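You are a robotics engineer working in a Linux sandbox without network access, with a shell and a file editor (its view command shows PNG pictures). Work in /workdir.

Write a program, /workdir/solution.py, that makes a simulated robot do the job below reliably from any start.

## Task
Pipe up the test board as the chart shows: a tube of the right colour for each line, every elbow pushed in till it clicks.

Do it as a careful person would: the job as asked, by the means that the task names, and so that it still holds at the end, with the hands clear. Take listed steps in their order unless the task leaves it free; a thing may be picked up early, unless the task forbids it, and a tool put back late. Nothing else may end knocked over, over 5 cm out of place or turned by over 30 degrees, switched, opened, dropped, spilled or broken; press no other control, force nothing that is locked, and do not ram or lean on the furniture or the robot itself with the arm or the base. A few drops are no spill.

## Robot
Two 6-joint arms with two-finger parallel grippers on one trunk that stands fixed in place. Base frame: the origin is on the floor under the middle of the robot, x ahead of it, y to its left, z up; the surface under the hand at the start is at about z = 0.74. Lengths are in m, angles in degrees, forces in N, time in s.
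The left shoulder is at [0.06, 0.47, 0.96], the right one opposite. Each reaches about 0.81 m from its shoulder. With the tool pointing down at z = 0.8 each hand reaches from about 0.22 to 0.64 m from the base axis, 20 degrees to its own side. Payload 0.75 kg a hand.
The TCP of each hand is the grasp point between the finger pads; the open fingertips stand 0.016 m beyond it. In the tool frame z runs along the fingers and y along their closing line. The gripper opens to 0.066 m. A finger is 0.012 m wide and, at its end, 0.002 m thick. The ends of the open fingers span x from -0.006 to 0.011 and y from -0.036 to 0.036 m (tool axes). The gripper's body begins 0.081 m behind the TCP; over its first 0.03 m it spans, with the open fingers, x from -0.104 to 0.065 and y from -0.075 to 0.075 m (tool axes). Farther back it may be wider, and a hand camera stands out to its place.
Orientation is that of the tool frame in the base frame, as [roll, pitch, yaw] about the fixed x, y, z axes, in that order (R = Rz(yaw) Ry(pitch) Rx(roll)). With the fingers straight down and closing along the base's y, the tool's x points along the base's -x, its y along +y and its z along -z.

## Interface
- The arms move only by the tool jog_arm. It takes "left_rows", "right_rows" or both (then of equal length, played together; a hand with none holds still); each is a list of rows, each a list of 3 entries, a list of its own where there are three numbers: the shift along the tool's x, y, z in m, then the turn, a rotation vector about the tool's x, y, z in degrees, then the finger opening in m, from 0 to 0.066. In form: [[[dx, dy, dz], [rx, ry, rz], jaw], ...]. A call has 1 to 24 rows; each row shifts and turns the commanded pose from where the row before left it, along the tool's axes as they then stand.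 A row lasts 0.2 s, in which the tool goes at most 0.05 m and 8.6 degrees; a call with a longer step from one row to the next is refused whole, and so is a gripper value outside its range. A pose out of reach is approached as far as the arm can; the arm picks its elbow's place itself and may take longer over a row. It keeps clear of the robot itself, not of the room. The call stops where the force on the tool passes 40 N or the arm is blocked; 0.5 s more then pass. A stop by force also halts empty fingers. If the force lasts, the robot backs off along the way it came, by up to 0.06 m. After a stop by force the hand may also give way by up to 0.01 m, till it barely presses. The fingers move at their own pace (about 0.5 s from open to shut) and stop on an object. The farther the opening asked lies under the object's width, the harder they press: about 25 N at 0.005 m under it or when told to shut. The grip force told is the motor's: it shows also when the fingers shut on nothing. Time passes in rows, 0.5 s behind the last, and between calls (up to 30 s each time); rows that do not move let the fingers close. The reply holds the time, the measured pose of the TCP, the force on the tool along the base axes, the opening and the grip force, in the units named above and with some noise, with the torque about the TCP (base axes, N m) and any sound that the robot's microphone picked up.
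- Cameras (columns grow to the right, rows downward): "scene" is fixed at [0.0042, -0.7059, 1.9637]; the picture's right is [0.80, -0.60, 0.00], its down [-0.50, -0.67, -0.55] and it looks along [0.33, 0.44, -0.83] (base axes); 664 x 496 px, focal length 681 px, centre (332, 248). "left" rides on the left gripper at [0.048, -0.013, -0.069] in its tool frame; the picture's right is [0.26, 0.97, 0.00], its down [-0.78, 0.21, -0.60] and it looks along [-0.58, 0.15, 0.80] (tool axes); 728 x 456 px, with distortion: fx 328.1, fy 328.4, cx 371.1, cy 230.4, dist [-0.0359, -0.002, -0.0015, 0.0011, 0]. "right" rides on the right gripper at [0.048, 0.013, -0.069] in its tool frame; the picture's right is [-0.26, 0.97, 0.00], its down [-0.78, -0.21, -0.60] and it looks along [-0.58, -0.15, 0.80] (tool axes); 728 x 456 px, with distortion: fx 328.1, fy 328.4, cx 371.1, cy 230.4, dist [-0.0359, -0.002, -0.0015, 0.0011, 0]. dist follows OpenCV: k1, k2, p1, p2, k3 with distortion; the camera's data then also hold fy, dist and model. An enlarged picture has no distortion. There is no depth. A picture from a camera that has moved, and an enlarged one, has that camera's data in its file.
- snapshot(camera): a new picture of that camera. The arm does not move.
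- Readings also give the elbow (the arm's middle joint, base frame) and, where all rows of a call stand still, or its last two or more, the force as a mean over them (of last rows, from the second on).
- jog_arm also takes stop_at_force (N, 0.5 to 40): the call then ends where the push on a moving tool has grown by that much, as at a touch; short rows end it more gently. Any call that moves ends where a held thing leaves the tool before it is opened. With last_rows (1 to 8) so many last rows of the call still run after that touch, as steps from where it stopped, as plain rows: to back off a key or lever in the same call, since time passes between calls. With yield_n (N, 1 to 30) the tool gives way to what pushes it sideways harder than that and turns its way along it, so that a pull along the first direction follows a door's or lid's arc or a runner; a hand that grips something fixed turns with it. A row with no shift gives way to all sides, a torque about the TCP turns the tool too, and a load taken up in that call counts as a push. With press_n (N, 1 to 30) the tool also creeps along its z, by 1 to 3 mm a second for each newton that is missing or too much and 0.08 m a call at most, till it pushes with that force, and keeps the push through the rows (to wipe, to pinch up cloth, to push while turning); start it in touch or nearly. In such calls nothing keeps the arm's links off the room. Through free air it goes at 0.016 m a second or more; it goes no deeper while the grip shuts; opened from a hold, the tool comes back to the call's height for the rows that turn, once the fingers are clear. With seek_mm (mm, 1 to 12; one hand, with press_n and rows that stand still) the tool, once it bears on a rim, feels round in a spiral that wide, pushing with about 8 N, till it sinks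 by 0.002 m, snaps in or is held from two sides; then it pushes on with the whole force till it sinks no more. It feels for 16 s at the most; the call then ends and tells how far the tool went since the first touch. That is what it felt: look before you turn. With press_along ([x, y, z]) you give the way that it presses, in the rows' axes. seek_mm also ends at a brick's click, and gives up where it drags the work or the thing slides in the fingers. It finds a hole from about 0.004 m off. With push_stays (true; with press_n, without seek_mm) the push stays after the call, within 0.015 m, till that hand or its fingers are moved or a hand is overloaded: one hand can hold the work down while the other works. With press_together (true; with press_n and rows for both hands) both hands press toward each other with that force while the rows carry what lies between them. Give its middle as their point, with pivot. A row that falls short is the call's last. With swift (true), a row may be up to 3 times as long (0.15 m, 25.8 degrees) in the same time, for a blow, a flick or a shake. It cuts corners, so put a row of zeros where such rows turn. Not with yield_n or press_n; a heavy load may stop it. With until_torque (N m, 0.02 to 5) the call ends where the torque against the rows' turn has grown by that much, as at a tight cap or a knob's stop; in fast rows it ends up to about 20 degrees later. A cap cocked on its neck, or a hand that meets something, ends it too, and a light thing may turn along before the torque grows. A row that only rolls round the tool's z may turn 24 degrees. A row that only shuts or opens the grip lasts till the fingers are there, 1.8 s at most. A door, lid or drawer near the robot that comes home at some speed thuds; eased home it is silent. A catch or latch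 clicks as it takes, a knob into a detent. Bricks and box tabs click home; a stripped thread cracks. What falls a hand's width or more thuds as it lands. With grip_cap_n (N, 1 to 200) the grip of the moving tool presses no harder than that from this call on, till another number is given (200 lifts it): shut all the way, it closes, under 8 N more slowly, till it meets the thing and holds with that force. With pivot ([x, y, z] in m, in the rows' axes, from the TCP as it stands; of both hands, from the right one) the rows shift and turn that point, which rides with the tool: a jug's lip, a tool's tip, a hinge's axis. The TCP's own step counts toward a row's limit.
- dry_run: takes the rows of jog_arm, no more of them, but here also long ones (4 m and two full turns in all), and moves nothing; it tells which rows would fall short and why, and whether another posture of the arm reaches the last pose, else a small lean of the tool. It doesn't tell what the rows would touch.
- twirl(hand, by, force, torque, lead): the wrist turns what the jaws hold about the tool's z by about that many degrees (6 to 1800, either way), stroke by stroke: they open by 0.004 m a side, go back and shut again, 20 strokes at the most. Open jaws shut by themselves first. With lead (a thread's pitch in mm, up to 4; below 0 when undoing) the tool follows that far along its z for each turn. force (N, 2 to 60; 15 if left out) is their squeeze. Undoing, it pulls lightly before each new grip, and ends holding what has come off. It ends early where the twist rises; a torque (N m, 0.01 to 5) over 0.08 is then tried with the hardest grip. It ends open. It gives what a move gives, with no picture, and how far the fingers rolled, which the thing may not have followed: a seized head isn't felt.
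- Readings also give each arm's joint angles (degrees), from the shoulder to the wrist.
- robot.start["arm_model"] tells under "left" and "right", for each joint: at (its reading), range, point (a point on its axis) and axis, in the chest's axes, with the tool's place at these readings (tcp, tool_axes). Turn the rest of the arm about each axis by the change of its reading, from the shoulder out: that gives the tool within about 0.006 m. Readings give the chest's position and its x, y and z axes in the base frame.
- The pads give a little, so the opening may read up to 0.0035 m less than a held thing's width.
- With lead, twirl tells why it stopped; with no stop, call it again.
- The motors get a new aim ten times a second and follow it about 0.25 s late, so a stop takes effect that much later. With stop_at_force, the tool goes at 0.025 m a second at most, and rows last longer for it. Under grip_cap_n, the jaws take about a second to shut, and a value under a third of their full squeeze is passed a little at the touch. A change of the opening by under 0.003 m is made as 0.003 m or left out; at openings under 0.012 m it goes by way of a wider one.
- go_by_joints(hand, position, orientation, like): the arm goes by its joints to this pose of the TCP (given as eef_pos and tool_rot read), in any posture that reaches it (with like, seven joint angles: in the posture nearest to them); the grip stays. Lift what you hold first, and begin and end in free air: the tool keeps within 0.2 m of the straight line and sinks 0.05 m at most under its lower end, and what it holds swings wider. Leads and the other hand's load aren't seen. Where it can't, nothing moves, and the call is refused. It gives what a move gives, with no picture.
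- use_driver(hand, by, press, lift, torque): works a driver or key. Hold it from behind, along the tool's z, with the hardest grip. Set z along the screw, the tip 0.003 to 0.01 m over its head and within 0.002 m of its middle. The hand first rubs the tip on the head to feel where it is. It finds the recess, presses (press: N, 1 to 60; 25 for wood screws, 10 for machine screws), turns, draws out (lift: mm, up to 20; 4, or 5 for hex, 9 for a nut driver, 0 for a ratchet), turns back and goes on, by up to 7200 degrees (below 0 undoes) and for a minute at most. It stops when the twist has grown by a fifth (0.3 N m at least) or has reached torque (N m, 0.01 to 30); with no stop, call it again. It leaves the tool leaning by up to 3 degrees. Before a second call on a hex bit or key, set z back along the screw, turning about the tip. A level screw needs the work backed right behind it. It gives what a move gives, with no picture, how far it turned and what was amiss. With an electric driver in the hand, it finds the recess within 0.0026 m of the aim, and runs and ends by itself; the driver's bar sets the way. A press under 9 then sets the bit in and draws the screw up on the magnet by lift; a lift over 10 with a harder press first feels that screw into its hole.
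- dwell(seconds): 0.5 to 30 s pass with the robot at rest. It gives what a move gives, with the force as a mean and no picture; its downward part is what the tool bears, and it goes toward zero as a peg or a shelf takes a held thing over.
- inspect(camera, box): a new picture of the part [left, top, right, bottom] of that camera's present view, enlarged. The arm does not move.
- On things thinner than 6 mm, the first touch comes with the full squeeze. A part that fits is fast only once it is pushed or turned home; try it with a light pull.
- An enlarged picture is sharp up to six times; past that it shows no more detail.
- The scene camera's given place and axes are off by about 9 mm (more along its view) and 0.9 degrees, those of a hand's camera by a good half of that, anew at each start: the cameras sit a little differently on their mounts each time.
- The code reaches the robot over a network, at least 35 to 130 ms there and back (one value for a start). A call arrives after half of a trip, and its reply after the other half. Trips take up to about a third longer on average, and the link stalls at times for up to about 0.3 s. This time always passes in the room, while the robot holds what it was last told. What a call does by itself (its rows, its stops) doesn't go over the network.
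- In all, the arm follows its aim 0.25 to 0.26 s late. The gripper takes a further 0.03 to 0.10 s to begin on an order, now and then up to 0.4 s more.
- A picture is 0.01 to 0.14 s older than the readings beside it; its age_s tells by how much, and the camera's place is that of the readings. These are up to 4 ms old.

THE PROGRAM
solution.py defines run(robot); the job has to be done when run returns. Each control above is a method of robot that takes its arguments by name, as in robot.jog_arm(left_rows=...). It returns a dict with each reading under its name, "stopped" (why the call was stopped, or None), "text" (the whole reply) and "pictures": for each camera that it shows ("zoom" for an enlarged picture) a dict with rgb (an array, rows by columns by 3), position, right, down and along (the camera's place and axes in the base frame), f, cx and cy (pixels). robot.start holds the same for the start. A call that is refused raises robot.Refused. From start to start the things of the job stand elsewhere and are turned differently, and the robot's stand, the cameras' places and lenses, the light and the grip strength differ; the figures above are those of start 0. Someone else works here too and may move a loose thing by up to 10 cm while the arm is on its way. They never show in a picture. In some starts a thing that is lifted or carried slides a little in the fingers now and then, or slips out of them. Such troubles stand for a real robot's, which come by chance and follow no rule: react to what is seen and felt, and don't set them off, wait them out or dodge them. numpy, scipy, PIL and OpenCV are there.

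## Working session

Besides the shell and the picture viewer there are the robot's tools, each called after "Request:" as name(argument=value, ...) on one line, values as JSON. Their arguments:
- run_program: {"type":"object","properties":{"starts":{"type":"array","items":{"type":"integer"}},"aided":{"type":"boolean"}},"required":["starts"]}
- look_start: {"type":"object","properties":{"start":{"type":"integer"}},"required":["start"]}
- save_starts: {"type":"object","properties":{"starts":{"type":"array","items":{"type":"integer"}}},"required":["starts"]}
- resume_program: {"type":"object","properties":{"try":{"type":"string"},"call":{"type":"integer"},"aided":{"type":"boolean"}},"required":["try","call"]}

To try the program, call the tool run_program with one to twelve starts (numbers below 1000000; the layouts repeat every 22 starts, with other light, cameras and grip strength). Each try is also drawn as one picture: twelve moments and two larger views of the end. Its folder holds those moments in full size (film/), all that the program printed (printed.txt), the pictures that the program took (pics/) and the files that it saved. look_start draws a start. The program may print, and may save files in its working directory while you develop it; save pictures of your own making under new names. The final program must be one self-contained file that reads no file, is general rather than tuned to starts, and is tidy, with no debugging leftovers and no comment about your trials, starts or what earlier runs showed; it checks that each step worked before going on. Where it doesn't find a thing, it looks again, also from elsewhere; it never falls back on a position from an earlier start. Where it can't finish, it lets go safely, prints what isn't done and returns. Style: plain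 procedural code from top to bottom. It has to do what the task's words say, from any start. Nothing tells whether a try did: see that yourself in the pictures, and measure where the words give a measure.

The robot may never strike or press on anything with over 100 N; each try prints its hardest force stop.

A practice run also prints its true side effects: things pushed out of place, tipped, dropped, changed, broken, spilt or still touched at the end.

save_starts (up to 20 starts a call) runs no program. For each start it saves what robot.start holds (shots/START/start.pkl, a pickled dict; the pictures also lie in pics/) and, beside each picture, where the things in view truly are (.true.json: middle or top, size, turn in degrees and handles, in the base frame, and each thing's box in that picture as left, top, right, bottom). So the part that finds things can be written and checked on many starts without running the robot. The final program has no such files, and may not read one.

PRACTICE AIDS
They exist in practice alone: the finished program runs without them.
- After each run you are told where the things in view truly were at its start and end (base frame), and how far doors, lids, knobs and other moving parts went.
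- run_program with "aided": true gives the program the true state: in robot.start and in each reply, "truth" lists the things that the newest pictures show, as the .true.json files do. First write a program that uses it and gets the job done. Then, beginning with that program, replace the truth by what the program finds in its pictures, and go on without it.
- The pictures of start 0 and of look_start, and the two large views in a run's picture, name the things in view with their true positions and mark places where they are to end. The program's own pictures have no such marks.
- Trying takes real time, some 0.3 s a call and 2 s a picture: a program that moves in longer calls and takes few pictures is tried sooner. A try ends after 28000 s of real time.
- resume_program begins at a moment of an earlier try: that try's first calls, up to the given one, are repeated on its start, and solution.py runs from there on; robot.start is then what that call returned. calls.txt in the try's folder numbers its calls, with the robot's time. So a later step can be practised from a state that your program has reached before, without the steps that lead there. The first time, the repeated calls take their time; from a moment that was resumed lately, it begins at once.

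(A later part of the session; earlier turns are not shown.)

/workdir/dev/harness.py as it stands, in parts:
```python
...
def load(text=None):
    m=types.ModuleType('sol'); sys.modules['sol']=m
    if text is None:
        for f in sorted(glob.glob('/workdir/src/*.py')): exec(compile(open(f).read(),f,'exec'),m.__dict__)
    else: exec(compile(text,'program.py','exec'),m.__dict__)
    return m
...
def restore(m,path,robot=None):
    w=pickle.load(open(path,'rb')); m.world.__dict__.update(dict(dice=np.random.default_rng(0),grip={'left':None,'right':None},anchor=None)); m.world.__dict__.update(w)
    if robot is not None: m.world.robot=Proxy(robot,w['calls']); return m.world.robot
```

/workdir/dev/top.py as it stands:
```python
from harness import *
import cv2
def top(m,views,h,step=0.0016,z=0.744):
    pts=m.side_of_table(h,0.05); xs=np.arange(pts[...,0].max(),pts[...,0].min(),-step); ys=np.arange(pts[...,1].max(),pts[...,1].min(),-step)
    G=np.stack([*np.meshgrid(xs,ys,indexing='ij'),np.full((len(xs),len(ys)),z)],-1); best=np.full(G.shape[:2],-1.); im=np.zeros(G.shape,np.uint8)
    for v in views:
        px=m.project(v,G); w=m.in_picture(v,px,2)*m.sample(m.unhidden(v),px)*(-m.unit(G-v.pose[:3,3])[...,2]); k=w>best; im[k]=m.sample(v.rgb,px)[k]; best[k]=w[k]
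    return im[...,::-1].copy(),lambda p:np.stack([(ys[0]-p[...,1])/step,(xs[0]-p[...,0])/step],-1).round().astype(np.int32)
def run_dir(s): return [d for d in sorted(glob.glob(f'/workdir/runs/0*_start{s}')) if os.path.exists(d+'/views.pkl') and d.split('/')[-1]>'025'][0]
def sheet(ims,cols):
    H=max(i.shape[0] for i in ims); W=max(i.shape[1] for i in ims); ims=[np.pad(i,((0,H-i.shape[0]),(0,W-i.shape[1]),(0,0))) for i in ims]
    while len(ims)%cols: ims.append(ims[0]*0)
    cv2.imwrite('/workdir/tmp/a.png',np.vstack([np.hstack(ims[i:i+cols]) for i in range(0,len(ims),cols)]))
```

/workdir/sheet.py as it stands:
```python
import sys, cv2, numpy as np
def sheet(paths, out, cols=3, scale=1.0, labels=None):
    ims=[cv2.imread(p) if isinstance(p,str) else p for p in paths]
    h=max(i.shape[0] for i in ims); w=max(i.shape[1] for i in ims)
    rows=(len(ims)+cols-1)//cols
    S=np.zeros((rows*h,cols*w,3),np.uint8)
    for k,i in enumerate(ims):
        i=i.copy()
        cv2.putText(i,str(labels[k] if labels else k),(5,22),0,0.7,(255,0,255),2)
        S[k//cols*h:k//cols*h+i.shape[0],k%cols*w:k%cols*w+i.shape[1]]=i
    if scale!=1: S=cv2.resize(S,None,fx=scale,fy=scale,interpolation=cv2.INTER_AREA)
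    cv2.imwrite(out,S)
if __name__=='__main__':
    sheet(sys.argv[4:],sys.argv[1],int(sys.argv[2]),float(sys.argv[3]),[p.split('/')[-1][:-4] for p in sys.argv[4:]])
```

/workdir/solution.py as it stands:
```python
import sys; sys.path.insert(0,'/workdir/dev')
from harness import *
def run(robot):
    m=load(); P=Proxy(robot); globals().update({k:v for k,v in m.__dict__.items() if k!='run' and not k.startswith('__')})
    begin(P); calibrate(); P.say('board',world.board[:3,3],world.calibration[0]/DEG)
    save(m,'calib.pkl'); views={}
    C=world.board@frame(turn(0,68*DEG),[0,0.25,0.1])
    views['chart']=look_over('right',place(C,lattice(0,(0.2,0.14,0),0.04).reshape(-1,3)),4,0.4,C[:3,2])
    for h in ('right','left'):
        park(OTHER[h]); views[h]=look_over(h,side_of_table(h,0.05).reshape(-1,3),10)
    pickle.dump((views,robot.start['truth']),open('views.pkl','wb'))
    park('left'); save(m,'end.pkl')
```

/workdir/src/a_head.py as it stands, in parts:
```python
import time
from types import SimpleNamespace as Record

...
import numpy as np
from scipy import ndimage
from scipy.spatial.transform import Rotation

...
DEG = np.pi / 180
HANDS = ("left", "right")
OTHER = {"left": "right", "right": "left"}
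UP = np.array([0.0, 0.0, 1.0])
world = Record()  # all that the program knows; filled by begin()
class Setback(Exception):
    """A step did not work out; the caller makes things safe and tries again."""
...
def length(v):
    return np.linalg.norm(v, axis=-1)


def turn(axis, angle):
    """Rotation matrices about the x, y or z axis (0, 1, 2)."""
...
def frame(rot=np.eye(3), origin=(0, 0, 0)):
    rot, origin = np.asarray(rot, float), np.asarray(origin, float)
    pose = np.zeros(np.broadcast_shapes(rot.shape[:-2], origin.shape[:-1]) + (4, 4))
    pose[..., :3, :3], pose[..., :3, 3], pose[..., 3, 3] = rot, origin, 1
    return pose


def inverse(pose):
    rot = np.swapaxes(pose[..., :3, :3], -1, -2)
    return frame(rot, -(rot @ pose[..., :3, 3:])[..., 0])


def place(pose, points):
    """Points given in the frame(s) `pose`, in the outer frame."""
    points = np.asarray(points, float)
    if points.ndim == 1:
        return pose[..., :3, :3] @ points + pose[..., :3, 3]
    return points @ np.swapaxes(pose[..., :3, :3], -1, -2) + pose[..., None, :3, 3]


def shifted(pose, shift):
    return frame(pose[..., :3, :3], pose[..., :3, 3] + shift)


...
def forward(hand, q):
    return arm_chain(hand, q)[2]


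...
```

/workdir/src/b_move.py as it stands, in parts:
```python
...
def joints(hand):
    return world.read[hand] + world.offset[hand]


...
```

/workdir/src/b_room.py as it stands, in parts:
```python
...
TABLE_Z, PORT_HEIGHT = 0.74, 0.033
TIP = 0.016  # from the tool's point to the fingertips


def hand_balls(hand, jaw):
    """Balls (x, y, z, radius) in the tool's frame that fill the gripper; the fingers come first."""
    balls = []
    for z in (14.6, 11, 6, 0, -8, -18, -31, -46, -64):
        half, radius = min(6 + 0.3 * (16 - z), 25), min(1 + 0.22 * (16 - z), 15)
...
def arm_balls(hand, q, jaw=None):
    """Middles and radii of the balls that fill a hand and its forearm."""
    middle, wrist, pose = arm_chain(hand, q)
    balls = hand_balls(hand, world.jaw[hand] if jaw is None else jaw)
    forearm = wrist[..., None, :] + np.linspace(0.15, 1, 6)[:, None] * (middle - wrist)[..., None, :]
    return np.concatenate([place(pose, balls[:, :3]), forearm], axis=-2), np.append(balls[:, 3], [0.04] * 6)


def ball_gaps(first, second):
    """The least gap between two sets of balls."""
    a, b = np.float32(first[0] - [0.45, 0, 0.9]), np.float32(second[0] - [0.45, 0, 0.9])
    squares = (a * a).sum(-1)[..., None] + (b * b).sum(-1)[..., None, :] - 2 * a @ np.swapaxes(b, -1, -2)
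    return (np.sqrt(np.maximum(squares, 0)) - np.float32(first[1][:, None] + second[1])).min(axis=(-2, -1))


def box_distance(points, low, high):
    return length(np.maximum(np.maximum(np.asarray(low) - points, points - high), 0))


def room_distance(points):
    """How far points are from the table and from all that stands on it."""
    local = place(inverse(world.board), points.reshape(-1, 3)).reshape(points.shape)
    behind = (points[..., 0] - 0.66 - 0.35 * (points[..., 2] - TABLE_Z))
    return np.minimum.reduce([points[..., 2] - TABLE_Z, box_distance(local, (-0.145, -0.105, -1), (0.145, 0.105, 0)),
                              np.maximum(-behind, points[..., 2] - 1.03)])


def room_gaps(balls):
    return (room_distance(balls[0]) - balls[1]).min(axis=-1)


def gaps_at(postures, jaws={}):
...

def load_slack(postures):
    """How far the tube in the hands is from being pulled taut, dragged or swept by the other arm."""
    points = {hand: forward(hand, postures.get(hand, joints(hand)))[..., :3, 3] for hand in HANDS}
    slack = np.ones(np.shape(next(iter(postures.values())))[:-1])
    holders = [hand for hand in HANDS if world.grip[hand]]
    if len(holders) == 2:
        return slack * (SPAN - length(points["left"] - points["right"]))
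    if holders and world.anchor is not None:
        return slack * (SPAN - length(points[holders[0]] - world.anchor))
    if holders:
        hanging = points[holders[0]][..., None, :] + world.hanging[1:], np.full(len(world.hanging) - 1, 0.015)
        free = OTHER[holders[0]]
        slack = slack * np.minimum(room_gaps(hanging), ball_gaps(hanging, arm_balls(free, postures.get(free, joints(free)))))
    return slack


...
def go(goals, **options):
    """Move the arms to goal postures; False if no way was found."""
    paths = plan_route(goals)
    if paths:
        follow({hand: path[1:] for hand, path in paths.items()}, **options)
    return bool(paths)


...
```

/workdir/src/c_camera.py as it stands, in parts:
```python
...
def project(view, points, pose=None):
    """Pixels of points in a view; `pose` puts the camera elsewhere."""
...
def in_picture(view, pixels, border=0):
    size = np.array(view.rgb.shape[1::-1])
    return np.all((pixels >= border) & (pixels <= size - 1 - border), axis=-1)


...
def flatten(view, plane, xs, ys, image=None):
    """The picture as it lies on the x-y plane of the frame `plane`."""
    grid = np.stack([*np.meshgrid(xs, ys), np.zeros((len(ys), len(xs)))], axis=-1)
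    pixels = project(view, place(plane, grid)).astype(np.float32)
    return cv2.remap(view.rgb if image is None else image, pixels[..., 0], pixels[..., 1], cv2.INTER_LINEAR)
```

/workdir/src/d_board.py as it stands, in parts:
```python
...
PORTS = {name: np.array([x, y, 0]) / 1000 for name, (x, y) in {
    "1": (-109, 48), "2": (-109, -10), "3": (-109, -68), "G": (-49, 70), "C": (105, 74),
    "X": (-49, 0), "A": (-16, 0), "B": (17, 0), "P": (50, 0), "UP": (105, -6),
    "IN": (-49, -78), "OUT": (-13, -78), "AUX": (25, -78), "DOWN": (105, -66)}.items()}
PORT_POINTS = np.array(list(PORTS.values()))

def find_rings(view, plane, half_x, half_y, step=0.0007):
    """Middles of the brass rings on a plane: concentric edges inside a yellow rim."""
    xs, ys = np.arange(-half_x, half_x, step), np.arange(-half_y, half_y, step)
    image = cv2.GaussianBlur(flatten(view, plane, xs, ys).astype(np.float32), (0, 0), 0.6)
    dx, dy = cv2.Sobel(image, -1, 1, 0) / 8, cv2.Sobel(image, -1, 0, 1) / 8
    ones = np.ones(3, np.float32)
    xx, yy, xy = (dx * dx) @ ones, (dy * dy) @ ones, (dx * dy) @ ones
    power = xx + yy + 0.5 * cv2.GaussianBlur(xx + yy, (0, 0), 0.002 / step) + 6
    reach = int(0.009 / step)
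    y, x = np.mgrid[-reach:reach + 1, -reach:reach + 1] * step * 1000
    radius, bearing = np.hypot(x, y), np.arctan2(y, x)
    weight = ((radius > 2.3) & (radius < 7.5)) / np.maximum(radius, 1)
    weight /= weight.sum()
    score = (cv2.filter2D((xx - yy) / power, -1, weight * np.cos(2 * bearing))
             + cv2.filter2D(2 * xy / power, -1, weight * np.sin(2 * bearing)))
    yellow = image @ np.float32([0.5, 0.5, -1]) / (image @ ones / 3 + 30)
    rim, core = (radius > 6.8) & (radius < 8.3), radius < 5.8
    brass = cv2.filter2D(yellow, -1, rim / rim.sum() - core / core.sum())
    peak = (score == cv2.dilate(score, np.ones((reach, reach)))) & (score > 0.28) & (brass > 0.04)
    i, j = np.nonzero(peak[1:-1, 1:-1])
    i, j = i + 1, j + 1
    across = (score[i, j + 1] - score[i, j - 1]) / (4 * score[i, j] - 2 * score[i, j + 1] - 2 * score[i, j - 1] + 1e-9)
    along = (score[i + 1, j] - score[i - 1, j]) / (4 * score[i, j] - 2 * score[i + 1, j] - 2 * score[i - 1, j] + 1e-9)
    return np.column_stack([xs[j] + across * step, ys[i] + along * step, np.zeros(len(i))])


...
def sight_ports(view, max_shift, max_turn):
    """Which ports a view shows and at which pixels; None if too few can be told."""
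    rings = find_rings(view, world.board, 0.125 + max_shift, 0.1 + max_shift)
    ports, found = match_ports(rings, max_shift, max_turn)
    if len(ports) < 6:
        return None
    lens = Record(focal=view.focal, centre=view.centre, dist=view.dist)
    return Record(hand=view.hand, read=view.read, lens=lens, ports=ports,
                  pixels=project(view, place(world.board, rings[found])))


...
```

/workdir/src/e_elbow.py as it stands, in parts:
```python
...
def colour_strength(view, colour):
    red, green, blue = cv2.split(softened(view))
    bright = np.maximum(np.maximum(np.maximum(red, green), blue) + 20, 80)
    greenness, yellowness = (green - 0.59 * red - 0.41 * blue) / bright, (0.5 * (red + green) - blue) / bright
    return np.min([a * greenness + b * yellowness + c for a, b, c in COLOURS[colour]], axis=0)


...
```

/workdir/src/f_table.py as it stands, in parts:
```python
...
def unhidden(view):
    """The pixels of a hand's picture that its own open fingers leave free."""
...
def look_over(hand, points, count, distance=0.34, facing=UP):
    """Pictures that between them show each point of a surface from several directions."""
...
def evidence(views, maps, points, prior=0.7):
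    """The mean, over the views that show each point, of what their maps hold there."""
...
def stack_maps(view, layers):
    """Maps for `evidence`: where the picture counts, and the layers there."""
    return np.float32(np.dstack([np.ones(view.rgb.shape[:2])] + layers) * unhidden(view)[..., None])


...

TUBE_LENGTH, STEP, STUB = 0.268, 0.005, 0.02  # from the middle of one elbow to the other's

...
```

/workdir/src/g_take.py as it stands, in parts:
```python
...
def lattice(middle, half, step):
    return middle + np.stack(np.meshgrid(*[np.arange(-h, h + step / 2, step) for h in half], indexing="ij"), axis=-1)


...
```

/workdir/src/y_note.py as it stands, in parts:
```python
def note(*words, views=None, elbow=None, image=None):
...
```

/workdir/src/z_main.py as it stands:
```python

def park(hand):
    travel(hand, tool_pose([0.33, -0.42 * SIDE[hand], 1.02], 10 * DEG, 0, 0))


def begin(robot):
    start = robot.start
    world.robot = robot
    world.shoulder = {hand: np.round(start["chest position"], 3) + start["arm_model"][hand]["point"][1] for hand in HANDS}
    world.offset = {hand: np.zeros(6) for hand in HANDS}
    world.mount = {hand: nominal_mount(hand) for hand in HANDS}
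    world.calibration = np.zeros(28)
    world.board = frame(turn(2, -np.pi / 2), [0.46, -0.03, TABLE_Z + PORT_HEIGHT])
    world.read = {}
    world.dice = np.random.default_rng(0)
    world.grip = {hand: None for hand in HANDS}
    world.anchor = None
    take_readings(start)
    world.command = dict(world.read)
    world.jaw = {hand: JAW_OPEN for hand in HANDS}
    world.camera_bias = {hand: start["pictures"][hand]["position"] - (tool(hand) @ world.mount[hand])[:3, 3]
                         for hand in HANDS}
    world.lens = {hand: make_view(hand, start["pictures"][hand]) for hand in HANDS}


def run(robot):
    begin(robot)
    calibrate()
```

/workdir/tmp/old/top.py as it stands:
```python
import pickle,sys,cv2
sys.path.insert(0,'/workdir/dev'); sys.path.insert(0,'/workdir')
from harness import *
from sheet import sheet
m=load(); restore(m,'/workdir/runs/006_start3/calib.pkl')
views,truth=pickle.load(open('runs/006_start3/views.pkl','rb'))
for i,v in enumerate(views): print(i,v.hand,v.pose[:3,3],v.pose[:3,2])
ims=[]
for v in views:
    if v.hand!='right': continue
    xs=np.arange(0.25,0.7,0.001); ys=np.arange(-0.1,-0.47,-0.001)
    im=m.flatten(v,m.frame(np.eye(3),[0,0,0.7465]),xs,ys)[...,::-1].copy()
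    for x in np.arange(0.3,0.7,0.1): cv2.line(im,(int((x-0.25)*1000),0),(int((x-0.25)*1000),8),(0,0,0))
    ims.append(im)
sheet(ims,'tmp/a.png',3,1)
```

View /workdir/tmp/a.png

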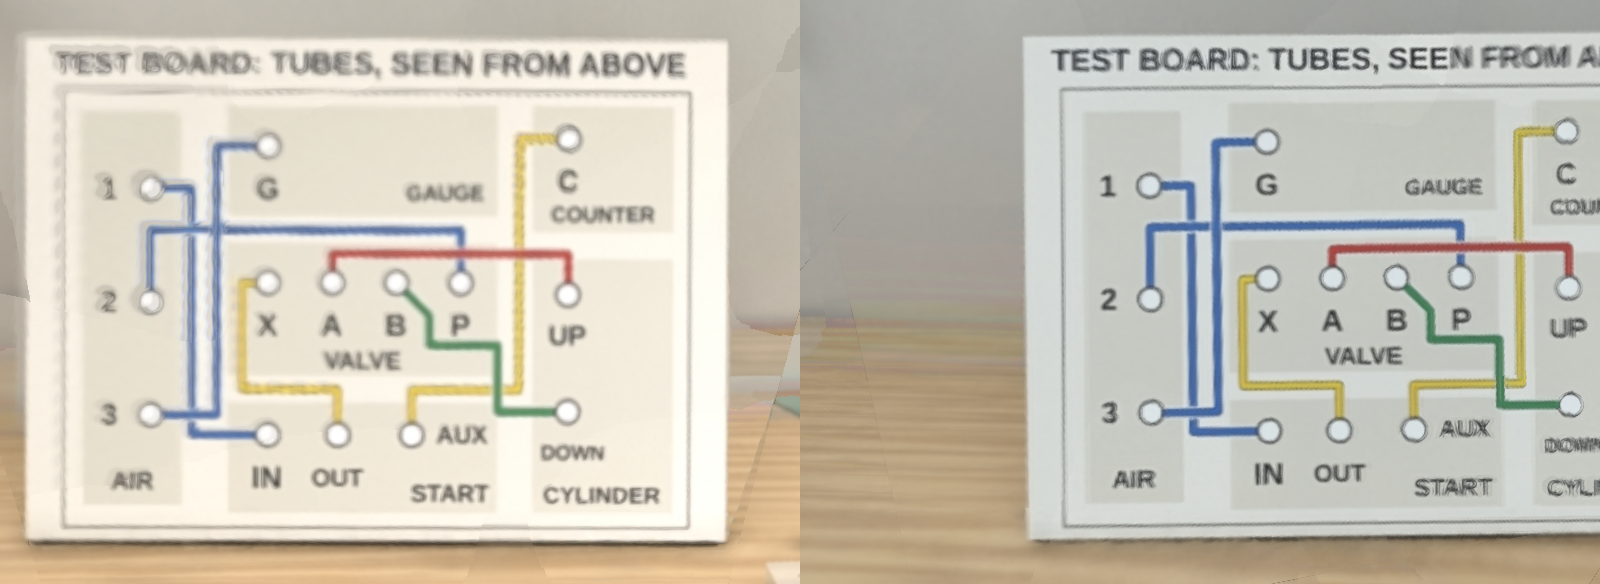

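```bash
cd /workdir && python3 - <<'EOF'
s=open('src/d_board.py').read()
s=s.replace('''def find_rings(view, plane, half_x, half_y, step=0.0007):
    """Middles of the brass rings on a plane: concentric edges inside a yellow rim."""''','''def find_rings(view, plane, half_x, half_y, least_brass, step=0.0007):
    """Middles of the rings on a plane: concentric edges, inside a rim that is so much more yellow."""''')
s=s.replace("(brass > 0.04)","(brass > least_brass)").replace("0.125 + max_shift, 0.1 + max_shift)","0.125 + max_shift, 0.1 + max_shift, 0.04)")
open('src/d_board.py','w').write(s)
s=open('src/a_head.py').read()
s=s.replace("import time\n","import itertools\nimport time\n").replace("from scipy import ndimage\n","")
open('src/a_head.py','w').write(s)
EOF
grep -n ndimage src/*.py; cat > src/f_z_chart.py <<'EOF'


# ---------------------------------------------------------------- reading the chart

CHART_POINTS = 1.17 * PORT_POINTS  # the chart is an enlarged plan of the board


def chart_pose(spots):
    """The plane of a chart that stands at x, y from the board and is turned by z."""
    foot = frame(turn(2, spots[..., 2]), spots * [1, 1, 0] - PORT_HEIGHT * UP)
    return world.board @ foot @ frame(turn(0, 60 * DEG)) @ frame(origin=(0, 0.161, 0))


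def find_chart(views, spot):
    """Where the chart stands, and the share of its circles that the views show there."""
    plane, maps = chart_pose(spot) @ np.diag([1.4, 1.4, 1.4, 1]), []
    for view in views:
        blank = np.ones(view.rgb.shape[:2], np.uint8)
        pixels = project(view, place(plane, find_rings(view, plane, 0.25, 0.14, -1)))
        blank[tuple(pixels[in_picture(view, pixels)].round().astype(int).T[::-1])] = 0
        maps.append(cv2.distanceTransform(blank, cv2.DIST_L2, 5))
    for half, step, blur in (((0.18, 0.09, 0.12), 0.008, 9), ((0.012,) * 3, 0.002, 4)):
        spots = spot + lattice(0, half, step).reshape(-1, 3) * [1, 1, 4]
        near = [stack_maps(view, [np.exp(-(image / blur) ** 2)]) for view, image in zip(views, maps)]
        score = evidence(views, near, place(chart_pose(spots), CHART_POINTS), 0.3)[0].mean(axis=(1, 2))
        spot = spots[score.argmax()]
    return spot, score.max()


def line_costs(paint, cells):
    """For each two cells of a painted grid, how badly a line with few corners joins them."""
    steps = [step for step in itertools.product((-1, 0, 1), repeat=2) if any(step)]
    cost = np.full((len(steps), len(cells)) + paint.shape, 1e4, np.float32)
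    cost[:, np.arange(len(cells)), cells[:, 0], cells[:, 1]] = 0
    for _ in range(sum(paint.shape)):
        turned = cost.min(axis=0) + 4
        for n, step in enumerate(steps):
            onward = np.roll(np.minimum(cost[n], turned), step, axis=(1, 2)) + np.float32(np.hypot(*step)) * (1.01 - paint)
            cost[n] = np.minimum(cost[n], onward)
    return cost.min(axis=0)[:, cells[:, 0], cells[:, 1]]


def read_lines(views, chart):
    """The lines of the chart: colour and the two ports of each."""
    grid, lines = lattice(0, (0.16, 0.12, 0), 0.002)[:, :, 0], []
    gaps = length(grid - CHART_POINTS[:, None, None])
    for colour in COLOURS:
        maps = [stack_maps(view, [colour_strength(view, colour) > 0.35]) for view in views]
        paint = np.clip(1.5 * evidence(views, maps, place(chart, grid), 0.1)[0][..., 0], 0, 1)
        ends = [n for n, gap in enumerate(gaps) if paint[(gap > 0.008) & (gap < 0.013)].sum() > 2]
        if 0 < len(ends) <= 8 and len(ends) % 2 == 0:
            cells = np.array([np.unravel_index(gaps[n].argmin(), paint.shape) for n in ends])
            costs = line_costs(np.maximum(paint, np.float32(gaps[ends].min(axis=0) < 0.009)), cells)
            pairings = np.array(list(itertools.permutations(range(len(ends))))).reshape(-1, len(ends) // 2, 2)
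            best = pairings[costs[pairings[..., 0], pairings[..., 1]].sum(axis=1).argmin()]
            note(colour, costs.round())
            lines += [Record(colour=colour, ports=[list(PORTS)[ends[n]] for n in pair]) for pair in best]
    return lines


def read_chart():
    """Find the chart and read it, from more sides if it does not show every port on one line."""
    spot = np.array([0, 0.2, 0])
    for hand in 2 * HANDS[::-1]:
        park(OTHER[hand])
        chart = chart_pose(spot)
        views = look_over(hand, place(chart, lattice(0, (0.22, 0.12, 0), 0.04).reshape(-1, 3)), 5, 0.38, chart[:3, 2])
        found, share = find_chart(views, spot)
        if share > 0.5:
            spot, lines = found, read_lines(views, chart_pose(found))
            if sorted(port for line in lines for port in line.ports) == sorted(PORTS):
                world.chart = chart_pose(spot), (-0.21, -0.17, -0.3), (0.225, 0.15, 0)
                return lines
    raise Setback("the chart could not be read")
EOF
cat > tmp/t.py <<'EOF'
from top import *
m=load(); m.note=lambda *a: a[0]=='blue' and s in(11,13) and print(*a,sep='\n')
for s in range(11,20):
    d=run_dir(s); restore(m,d+'/end.pkl'); views,_=pickle.load(open(d+'/views.pkl','rb')); views=views['chart']
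    t=time.time(); spot,sh=m.find_chart(views,np.array([0,0.2,0])); L=m.read_lines(views,m.chart_pose(spot))
    print(s,spot*[1,1,57.3],round(sh,2),' '.join(l.colour[0]+':'+'-'.join(l.ports) for l in L),round(time.time()-t,1))
EOF
dev/py tmp/t.py
```

```text
blue
[[ 0. 11. 13. 14. 19. 13.]
 [11.  0. 17. 18. 18. 17.]
 [13. 17.  0. 10. 19.  9.]
 [14. 18. 10.  0. 18. 14.]
 [19. 18. 19. 18.  0. 21.]
 [13. 17.  9. 14. 21.  0.]]
11 [-0.022   0.212  -5.5008] 0.86 r:UP-A y:C-AUX y:X-OUT b:1-2 b:G-P b:IN-3 1.5
12 [ 0.032  0.22  -2.292] 0.88 r:UP-A y:C-AUX y:X-OUT g:B-DOWN b:2-1 b:G-P b:IN-3 1.5
blue
[[ 0.  7.  9. 14. 18.  9.]
 [ 7.  0. 13. 13. 14. 13.]
 [ 9. 13.  0. 10. 19.  8.]
 [14. 13. 10.  0. 19. 13.]
 [18. 14. 19. 19.  0. 19.]
 [ 9. 13.  8. 13. 19.  0.]]
13 [0.136  0.164  8.2512] 0.86 y:C-AUX y:X-OUT b:2-P b:IN-1 b:3-G 1.4
14 [0.1    0.206  0.9168] 0.75 r:A-UP y:C-AUX y:X-OUT g:DOWN-B b:2-P b:3-G b:IN-1 1.6
15 [ 0.074   0.202  -3.6672] 0.89 r:UP-A y:C-AUX y:X-OUT g:B-DOWN b:2-P b:3-G b:IN-1 1.5
16 [0.004  0.204  6.4176] 0.89 r:UP-A y:C-AUX y:X-OUT g:B-DOWN b:2-P b:3-G b:IN-1 1.4
17 [-0.008  0.224 13.752] 0.87 r:UP-A y:C-AUX y:OUT-X b:2-P b:3-G b:IN-1 1.3
18 [-0.026   0.222  -3.2088] 0.88 r:UP-A y:C-AUX y:X-OUT g:B-DOWN b:2-P b:3-G b:IN-1 1.3
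19 [-0.034  0.198 -6.876] 0.79 r:UP-A y:OUT-X y:AUX-C g:DOWN-B b:1-2 b:3-IN b:P-G 1.4
```

```bash
cd /workdir && python3 - <<'EOF'
s=open('src/f_z_chart.py').read()
a=s.index('def line_costs'); b=s.index('def read_chart')
s=s[:a]+'''def line_costs(toll, cells):
    """For each two cells of a grid, the least toll of a line with few corners that joins them."""
    steps = [step for step in itertools.product((-1, 0, 1), repeat=2) if any(step)]
    cost = np.full((len(steps), len(cells)) + toll.shape, 1e4, np.float32)
    cost[:, np.arange(len(cells)), cells[:, 0], cells[:, 1]] = 0
    for _ in range(sum(toll.shape)):
        turned = cost.min(axis=0) + 3
        for n, step in enumerate(steps):
            onward = np.roll(np.minimum(cost[n], turned), step, axis=(1, 2)) + np.float32(np.hypot(*step) * toll)
            cost[n] = np.minimum(cost[n], onward)
    return cost.min(axis=0)[:, cells[:, 0], cells[:, 1]]


def read_lines(views, chart):
    """The lines of the chart: colour and the two ports of each."""
    grid, lines = lattice(0, (0.16, 0.12, 0), 0.002)[:, :, 0], []
    gaps = length(grid - CHART_POINTS[:, None, None])
    maps = [stack_maps(view, [np.clip(colour_strength(view, colour) / 0.4, 0, 1) for colour in COLOURS]) for view in views]
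    paints = np.clip(2 * evidence(views, maps, place(chart, grid), 0.1)[0] - 0.4, 0, 1)
    leaving = np.array([paints[(gap > 0.008) & (gap < 0.013)].sum(axis=0) for gap in gaps])
    for number, colour in enumerate(COLOURS):
        ends = np.nonzero((leaving.argmax(axis=1) == number) & (leaving.max(axis=1) > 1))[0]
        if 0 < len(ends) <= 8 and len(ends) % 2 == 0:
            toll = 0.01 + (gaps[ends].min(axis=0) > 0.009) * (3 - paints[..., number] - 2 * paints.max(axis=2))
            costs = line_costs(toll, np.array([np.unravel_index(gaps[n].argmin(), toll.shape) for n in ends]))
            pairings = np.array(list(itertools.permutations(range(len(ends))))).reshape(-1, len(ends) // 2, 2)
            total = costs[pairings[..., 0], pairings[..., 1]].sum(axis=1)
            note(colour, np.unique(total.round(1))[:3], np.sort(leaving)[:, -1].min(), np.sort(leaving)[:, -2].max())
            lines += [Record(colour=colour, ports=[list(PORTS)[ends[n]] for n in pair]) for pair in pairings[total.argmin()]]
    return lines


'''+s[b:]
open('src/f_z_chart.py','w').write(s)
EOF
sed -i "s/ and s in(11,13) and print(\*a,sep='\\\\n')/ and print(*a,end=' ')/" tmp/t.py; dev/py tmp/t.py
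```

```text
blue [25.9 30.7 30.8] 2.7229507 0.024626166 11 [-0.022   0.212  -5.5008] 0.86 r:UP-A y:C-AUX y:X-OUT g:DOWN-B b:2-P b:3-G b:IN-1 1.7
blue [28.3 32.7 32.8] 4.282855 0.0 12 [ 0.032  0.22  -2.292] 0.88 r:UP-A y:C-AUX y:X-OUT g:B-DOWN b:2-P b:3-G b:IN-1 1.6
blue [27.4 32.  32.2] 1.7287451 0.0 13 [0.136  0.164  8.2512] 0.86 r:A-UP y:X-OUT y:AUX-C g:DOWN-B b:2-P b:IN-1 b:3-G 1.6
blue [27.2 31.8 32. ] 4.159722 0.0 14 [0.1    0.206  0.9168] 0.75 r:A-UP y:X-OUT y:AUX-C g:B-DOWN b:2-P b:3-G b:IN-1 1.5
blue [25.5 30.2 30.4] 4.1797276 0.10440263 15 [ 0.074   0.202  -3.6672] 0.89 r:UP-A y:C-AUX y:X-OUT g:DOWN-B b:2-P b:3-G b:IN-1 1.6
blue [26.  30.7 30.8] 4.301504 0.0 16 [0.004  0.204  6.4176] 0.89 r:UP-A y:C-AUX y:X-OUT g:DOWN-B b:2-P b:3-G b:IN-1 1.5
blue [28.7 33.5 33.6] 3.550985 0.0 17 [-0.008  0.224 13.752] 0.87 r:UP-A y:C-AUX y:X-OUT g:B-DOWN b:2-P b:3-G b:IN-1 1.6
blue [25.5 30.3 30.4] 5.286544 0.07768217 18 [-0.026   0.222  -3.2088] 0.88 r:UP-A y:C-AUX y:X-OUT g:DOWN-B b:2-P b:3-G b:IN-1 1.5
blue [29.5 33.1 34. ] 3.8983245 0.21798444 19 [-0.034  0.198 -6.876] 0.79 r:UP-A y:C-AUX y:X-OUT g:DOWN-B b:3-G b:IN-1 b:2-P 1.5
```

```bash
cd /workdir && sed -i 's/(leaving.max(axis=1) > 1))/(leaving.max(axis=1) > 0.6))/' src/f_z_chart.py && cat > tmp/t.py <<'EOF'
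from top import *
m=load(); data=[]
for s in (0,1,2,3,4,7,8,10,11,12,13,17,18):
    d=run_dir(s); restore(m,d+'/end.pkl'); views,_=pickle.load(open(d+'/views.pkl','rb'))
    for h in m.HANDS:
        for v in views[h]: data.append((v,m.unhidden(v),m.world.board.copy()))
xs,ys=np.arange(-0.62,0.40,0.001),np.arange(0.22,-0.2,-0.001); ims=[]
for z in (0.758,0.775,0.84):
    tot=0;n=0
    for v,u,B in data:
        pl=m.shifted(B,[0,0,z-B[2,3]]); w=m.flatten(v,pl,xs,ys,u).astype(np.float32)[...,None]; tot=tot+w*m.flatten(v,pl,xs,ys); n=n+w
    im=np.uint8(tot/(n+1e-3))[...,::-1].copy()
    for x in np.arange(-0.6,0.4,0.05):
        k=int(round((x+0.62)*1000)); im[::4,k]=(255,0,255); cv2.putText(im,'%d'%round(x*1000),(k,12),0,0.35,(0,0,0))
    for y in np.arange(-0.15,0.21,0.05):
        k=int(round((0.22-y)*1000)); im[k,::4]=(255,0,255); cv2.putText(im,'%d'%round(y*1000),(0,k),0,0.35,(0,0,0))
    ims.append(im)
sheet(ims,1)
EOF
dev/py tmp/t.py
```

```text
(no output)
```

View /workdir/tmp/a.png

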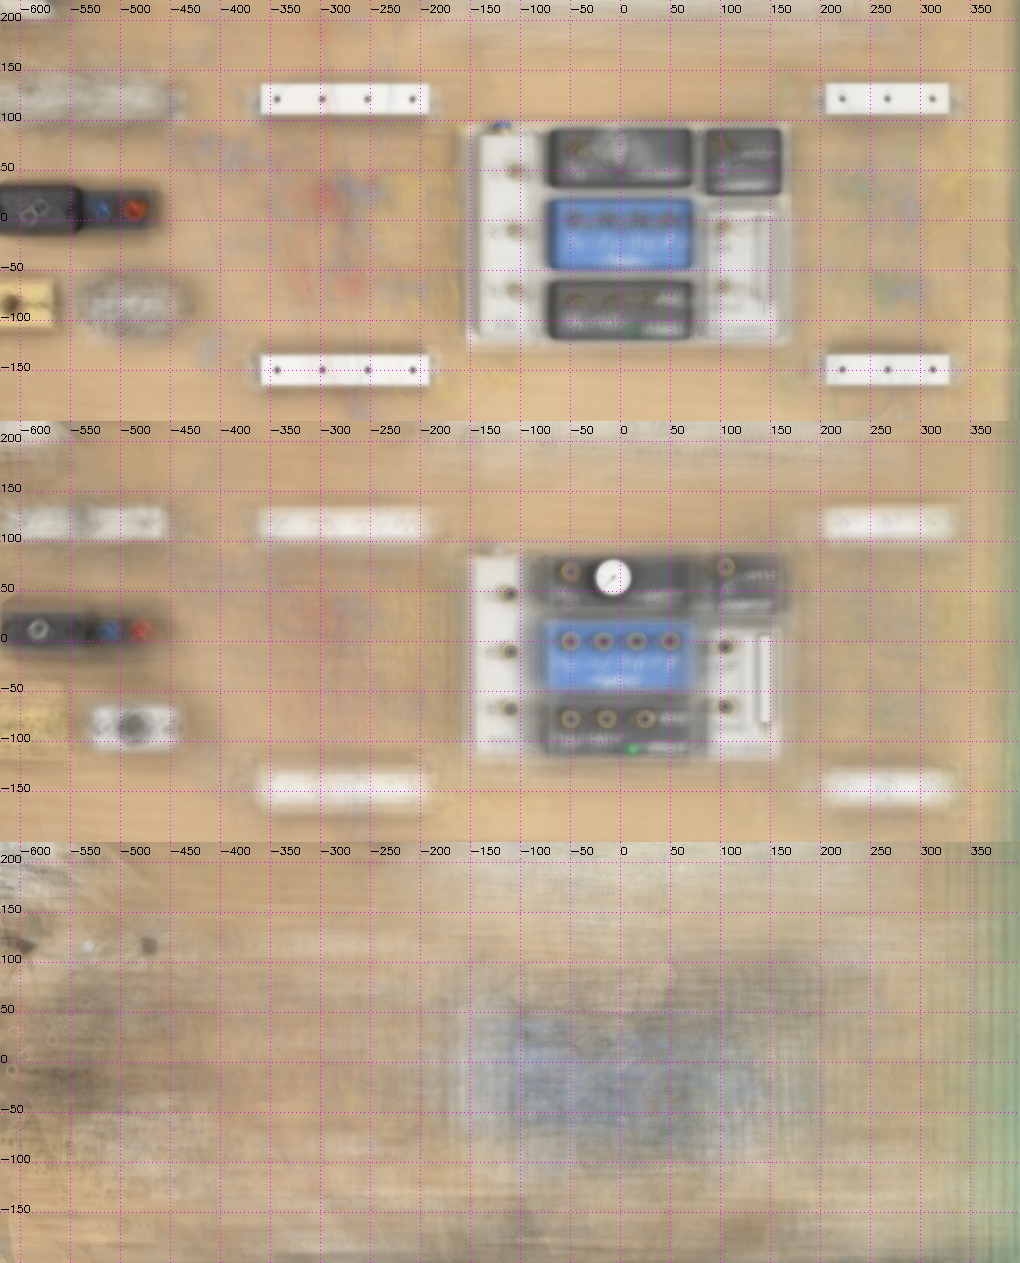

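```bash
cd /workdir && python3 - <<'EOF'
s=open('src/b_room.py').read()
s=s.replace('''TIP = 0.016  # from the tool's point to the fingertips
''','''TIP = 0.016  # from the tool's point to the fingertips
# What is screwed to the table, in mm from the board: x from and to, y from and to, height.
FIXTURES = np.array([
    (-155, 170, -128, 98, 10), (-143, 163, -120, 92, 30), (-27, 13, 43, 83, 42), (130, 158, -105, 12, 45),
    (-372, -180, 106, 137, 18), (-372, -180, -166, -134, 18), (194, 340, 106, 137, 18), (194, 340, -166, -134, 18),
    (-800, -440, 92, 140, 135), (-800, -460, -15, 35, 40), (-800, -440, -114, -60, 50)]) / 1000
''')
a=s.index('def room_distance'); b=s.index('def room_gaps')
s=s[:a]+'''def room_distance(points):
    """How far points are from the table and from all that stands on it."""
    flat = points.reshape(-1, 3)
    x, y, z = np.float32(place(inverse(world.board), flat) + PORT_HEIGHT * UP).T
    distance = np.minimum(z, box_distance(place(inverse(world.chart[0]), flat), *world.chart[1:]))
    for left, right, front, back, top in np.float32(FIXTURES):
        distance = np.minimum(distance, np.sqrt((x - np.clip(x, left, right)) ** 2 + (y - np.clip(y, front, back)) ** 2
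                                                + np.maximum(z - top, 0) ** 2))
    return distance.reshape(points.shape[:-1])


'''+s[b:]
a=s.index('def load_slack'); b=s.index('def go(')
s=s[:a]+'''TUBE_LENGTH = 0.268  # from the middle of one elbow to the other's
OUTLET = np.array([0.028, 0, 0])  # in an elbow's frame, where its tube can begin to bend
SPAN = 0.215  # the most that two such outlets can be apart


def outlet(hand, q):
    """Where the long part of the tube leaves a hand."""
    return place(forward(hand, q), world.grip[hand].outlet)


def load_slack(postures):
    """How far the tube in the hands is from being pulled taut, dragged or wound round an arm."""
    postures = {hand: postures.get(hand, joints(hand)) for hand in HANDS}
    ends = [outlet(hand, q) for hand, q in postures.items() if world.grip[hand]]
    slack = np.ones(np.broadcast_shapes(*[q.shape[:-1] for q in postures.values()]))
    if not ends:
        return slack
    hangs = len(ends) == 1 and world.anchor is None
    if len(ends) == 1:
        ends.append(ends[0] + world.hanging if hangs else world.anchor)
    share = np.linspace(0, 1, 24)
    tube = ends[0][..., None, :] + share[:, None] * (ends[1] - ends[0])[..., None, :], 0.004 + 0.015 * share * hangs
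    for hand, q in postures.items():
        slack = np.minimum(slack, ball_gaps(tube, arm_balls(hand, q)) - (0 if world.grip[hand] else 0.008))
    return np.minimum(slack, room_gaps(tube) - 0.04 if hangs else world.span - length(ends[1] - ends[0]))


'''+s[b:]
open('src/b_room.py','w').write(s)
s=open('src/f_table.py').read()
s=s.replace("TUBE_LENGTH, STEP, STUB = 0.268, 0.005, 0.02  # from the middle of one elbow to the other's","STEP, STUB = 0.005, 0.02")
open('src/f_table.py','w').write(s)
s=open('src/z_main.py').read()
s=s.replace("    world.read = {}\n","    world.chart = chart_pose(np.array([0, 0.17, 0])), (-0.36, -0.17, -0.3), (0.36, 0.15, 0)\n    world.read = {}\n")
open('src/z_main.py','w').write(s)
EOF
cat runs/009_start3/solution.py | tail -22; cat runs/023_start3/solution.py | tail -32
```

```text
    H=tool_pose([0.40,-0.15,1.10],0,90*DEG,0)
    travel('right',H); P.say('open',opening('right'))
    pt=place(tool('right'),[-0.04,0,0.014])
    def look(pt,d,tilt,head,roll,n=1,rad=0.035):
        L=aim_camera('left',pt,d,tilt*DEG,head*DEG,roll*DEG,pixel_up=0.3)
        mg=solve_joints('left',L)[1]/DEG; P.say(mg, L[:3,3])
        if mg<0: return
        travel('left',L)
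        v=snapshot('left')
        for i in range(n):
            out.append((v,close_up('left',pt,rad),tool('right'),pt,P.t))
            if n>1: P.dwell(seconds=0.5)
    save(m,'held.pkl')
    look(pt,0.15,60,-70,180)
    look(pt,0.15,70,-30,180)
    low=np.array([0.40,-0.2,0.9])
    look(low,0.25,60,-70,180,n=1,rad=0.08)
    for i in range(2):
        glide('right',shifted(H,[0.03*(1-i),0,0])); 
    for i in range(12): out.append((None,close_up('left',low,0.08),tool('right'),low,P.t))
    pickle.dump(out,open('el.pkl','wb'))
    save(m,'end.pkl')
from harness import *
def run(robot):
    m=load(); globals().update({k:v for k,v in m.__dict__.items() if k!='run' and not k.startswith('__')})
    P=restore(m,'/workdir/runs/019_start3/end.pkl',robot); take_readings(robot.start)
    T,port=world.T,world.port; h='left'; G=world.grip[h].elbow
    KP=np.array([80,80,80,30,30,10.])
    def tip(): return place(held_elbow(h),STEM_TIP)-port
    def show(tag=''):
        r=world.reply; e=held_elbow('left')
        P.say(tag,'tip',(tip()*1000).round(1),'axis',(e[:2,2]/DEG).round(1),'e',((world.command[h]-world.read[h])/DEG).round(2),'F',r.get('left_mean force',r['left_ft_force']),'M',r['left_moment'],r['left_opening'])
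    def at(v): return shifted(T,port+v-place(T@G,STEM_TIP))
    for z in (0.03,0.008,0.003):
        glide(h,at([0,0,z]),stride=0.006); show('down')
    for i in range(8):
        if length(tip()[:2])<0.0012: break
        glide(h,at([0,0,min(tip()[2]-0.0005,0.003)]),stride=0.006); show('fix')
    glide(h,at([*tip()[:2],-0.004]),stride=0.003); show('in')
    for i in range(4):
        if tip()[2]<-0.002: break
        glide(h,at([0,0,-0.003]),stride=0.003); show('drag')
    close_up('right',port+[0,0,0.015],0.03)
    save(m,'in.pkl')
    if tip()[2]>-0.002: return
    xy=tip()[:2]; lead=None
    for F in (2,4,6,8,10,12,14,16,18,20,23,26,29,32):
        q=solve_joints(h,at([*xy,tip()[2]-0.0005]))[0]
        if lead is None: lead=world.command[h]-world.read[h]; lead=np.clip(lead-sag(h,q),-STICTION,STICTION)
        p=place(forward(h,q+np.vstack([np.zeros(6),1e-5*np.eye(6)]))@G,STEM_TIP); Jz=(p[1:,2]-p[0,2])/1e-5
        r=send({h:(q-world.offset[h]+sag(h,q)+lead-Jz*F/KP)[None]},stride=0.004,rest=2); show(F)
        if r.get('heard') or r['stopped']: break
    vs=[close_up(h_,port+[0,0,0.015],0.03) for h_ in HANDS]
    save(m,'end.pkl')
```

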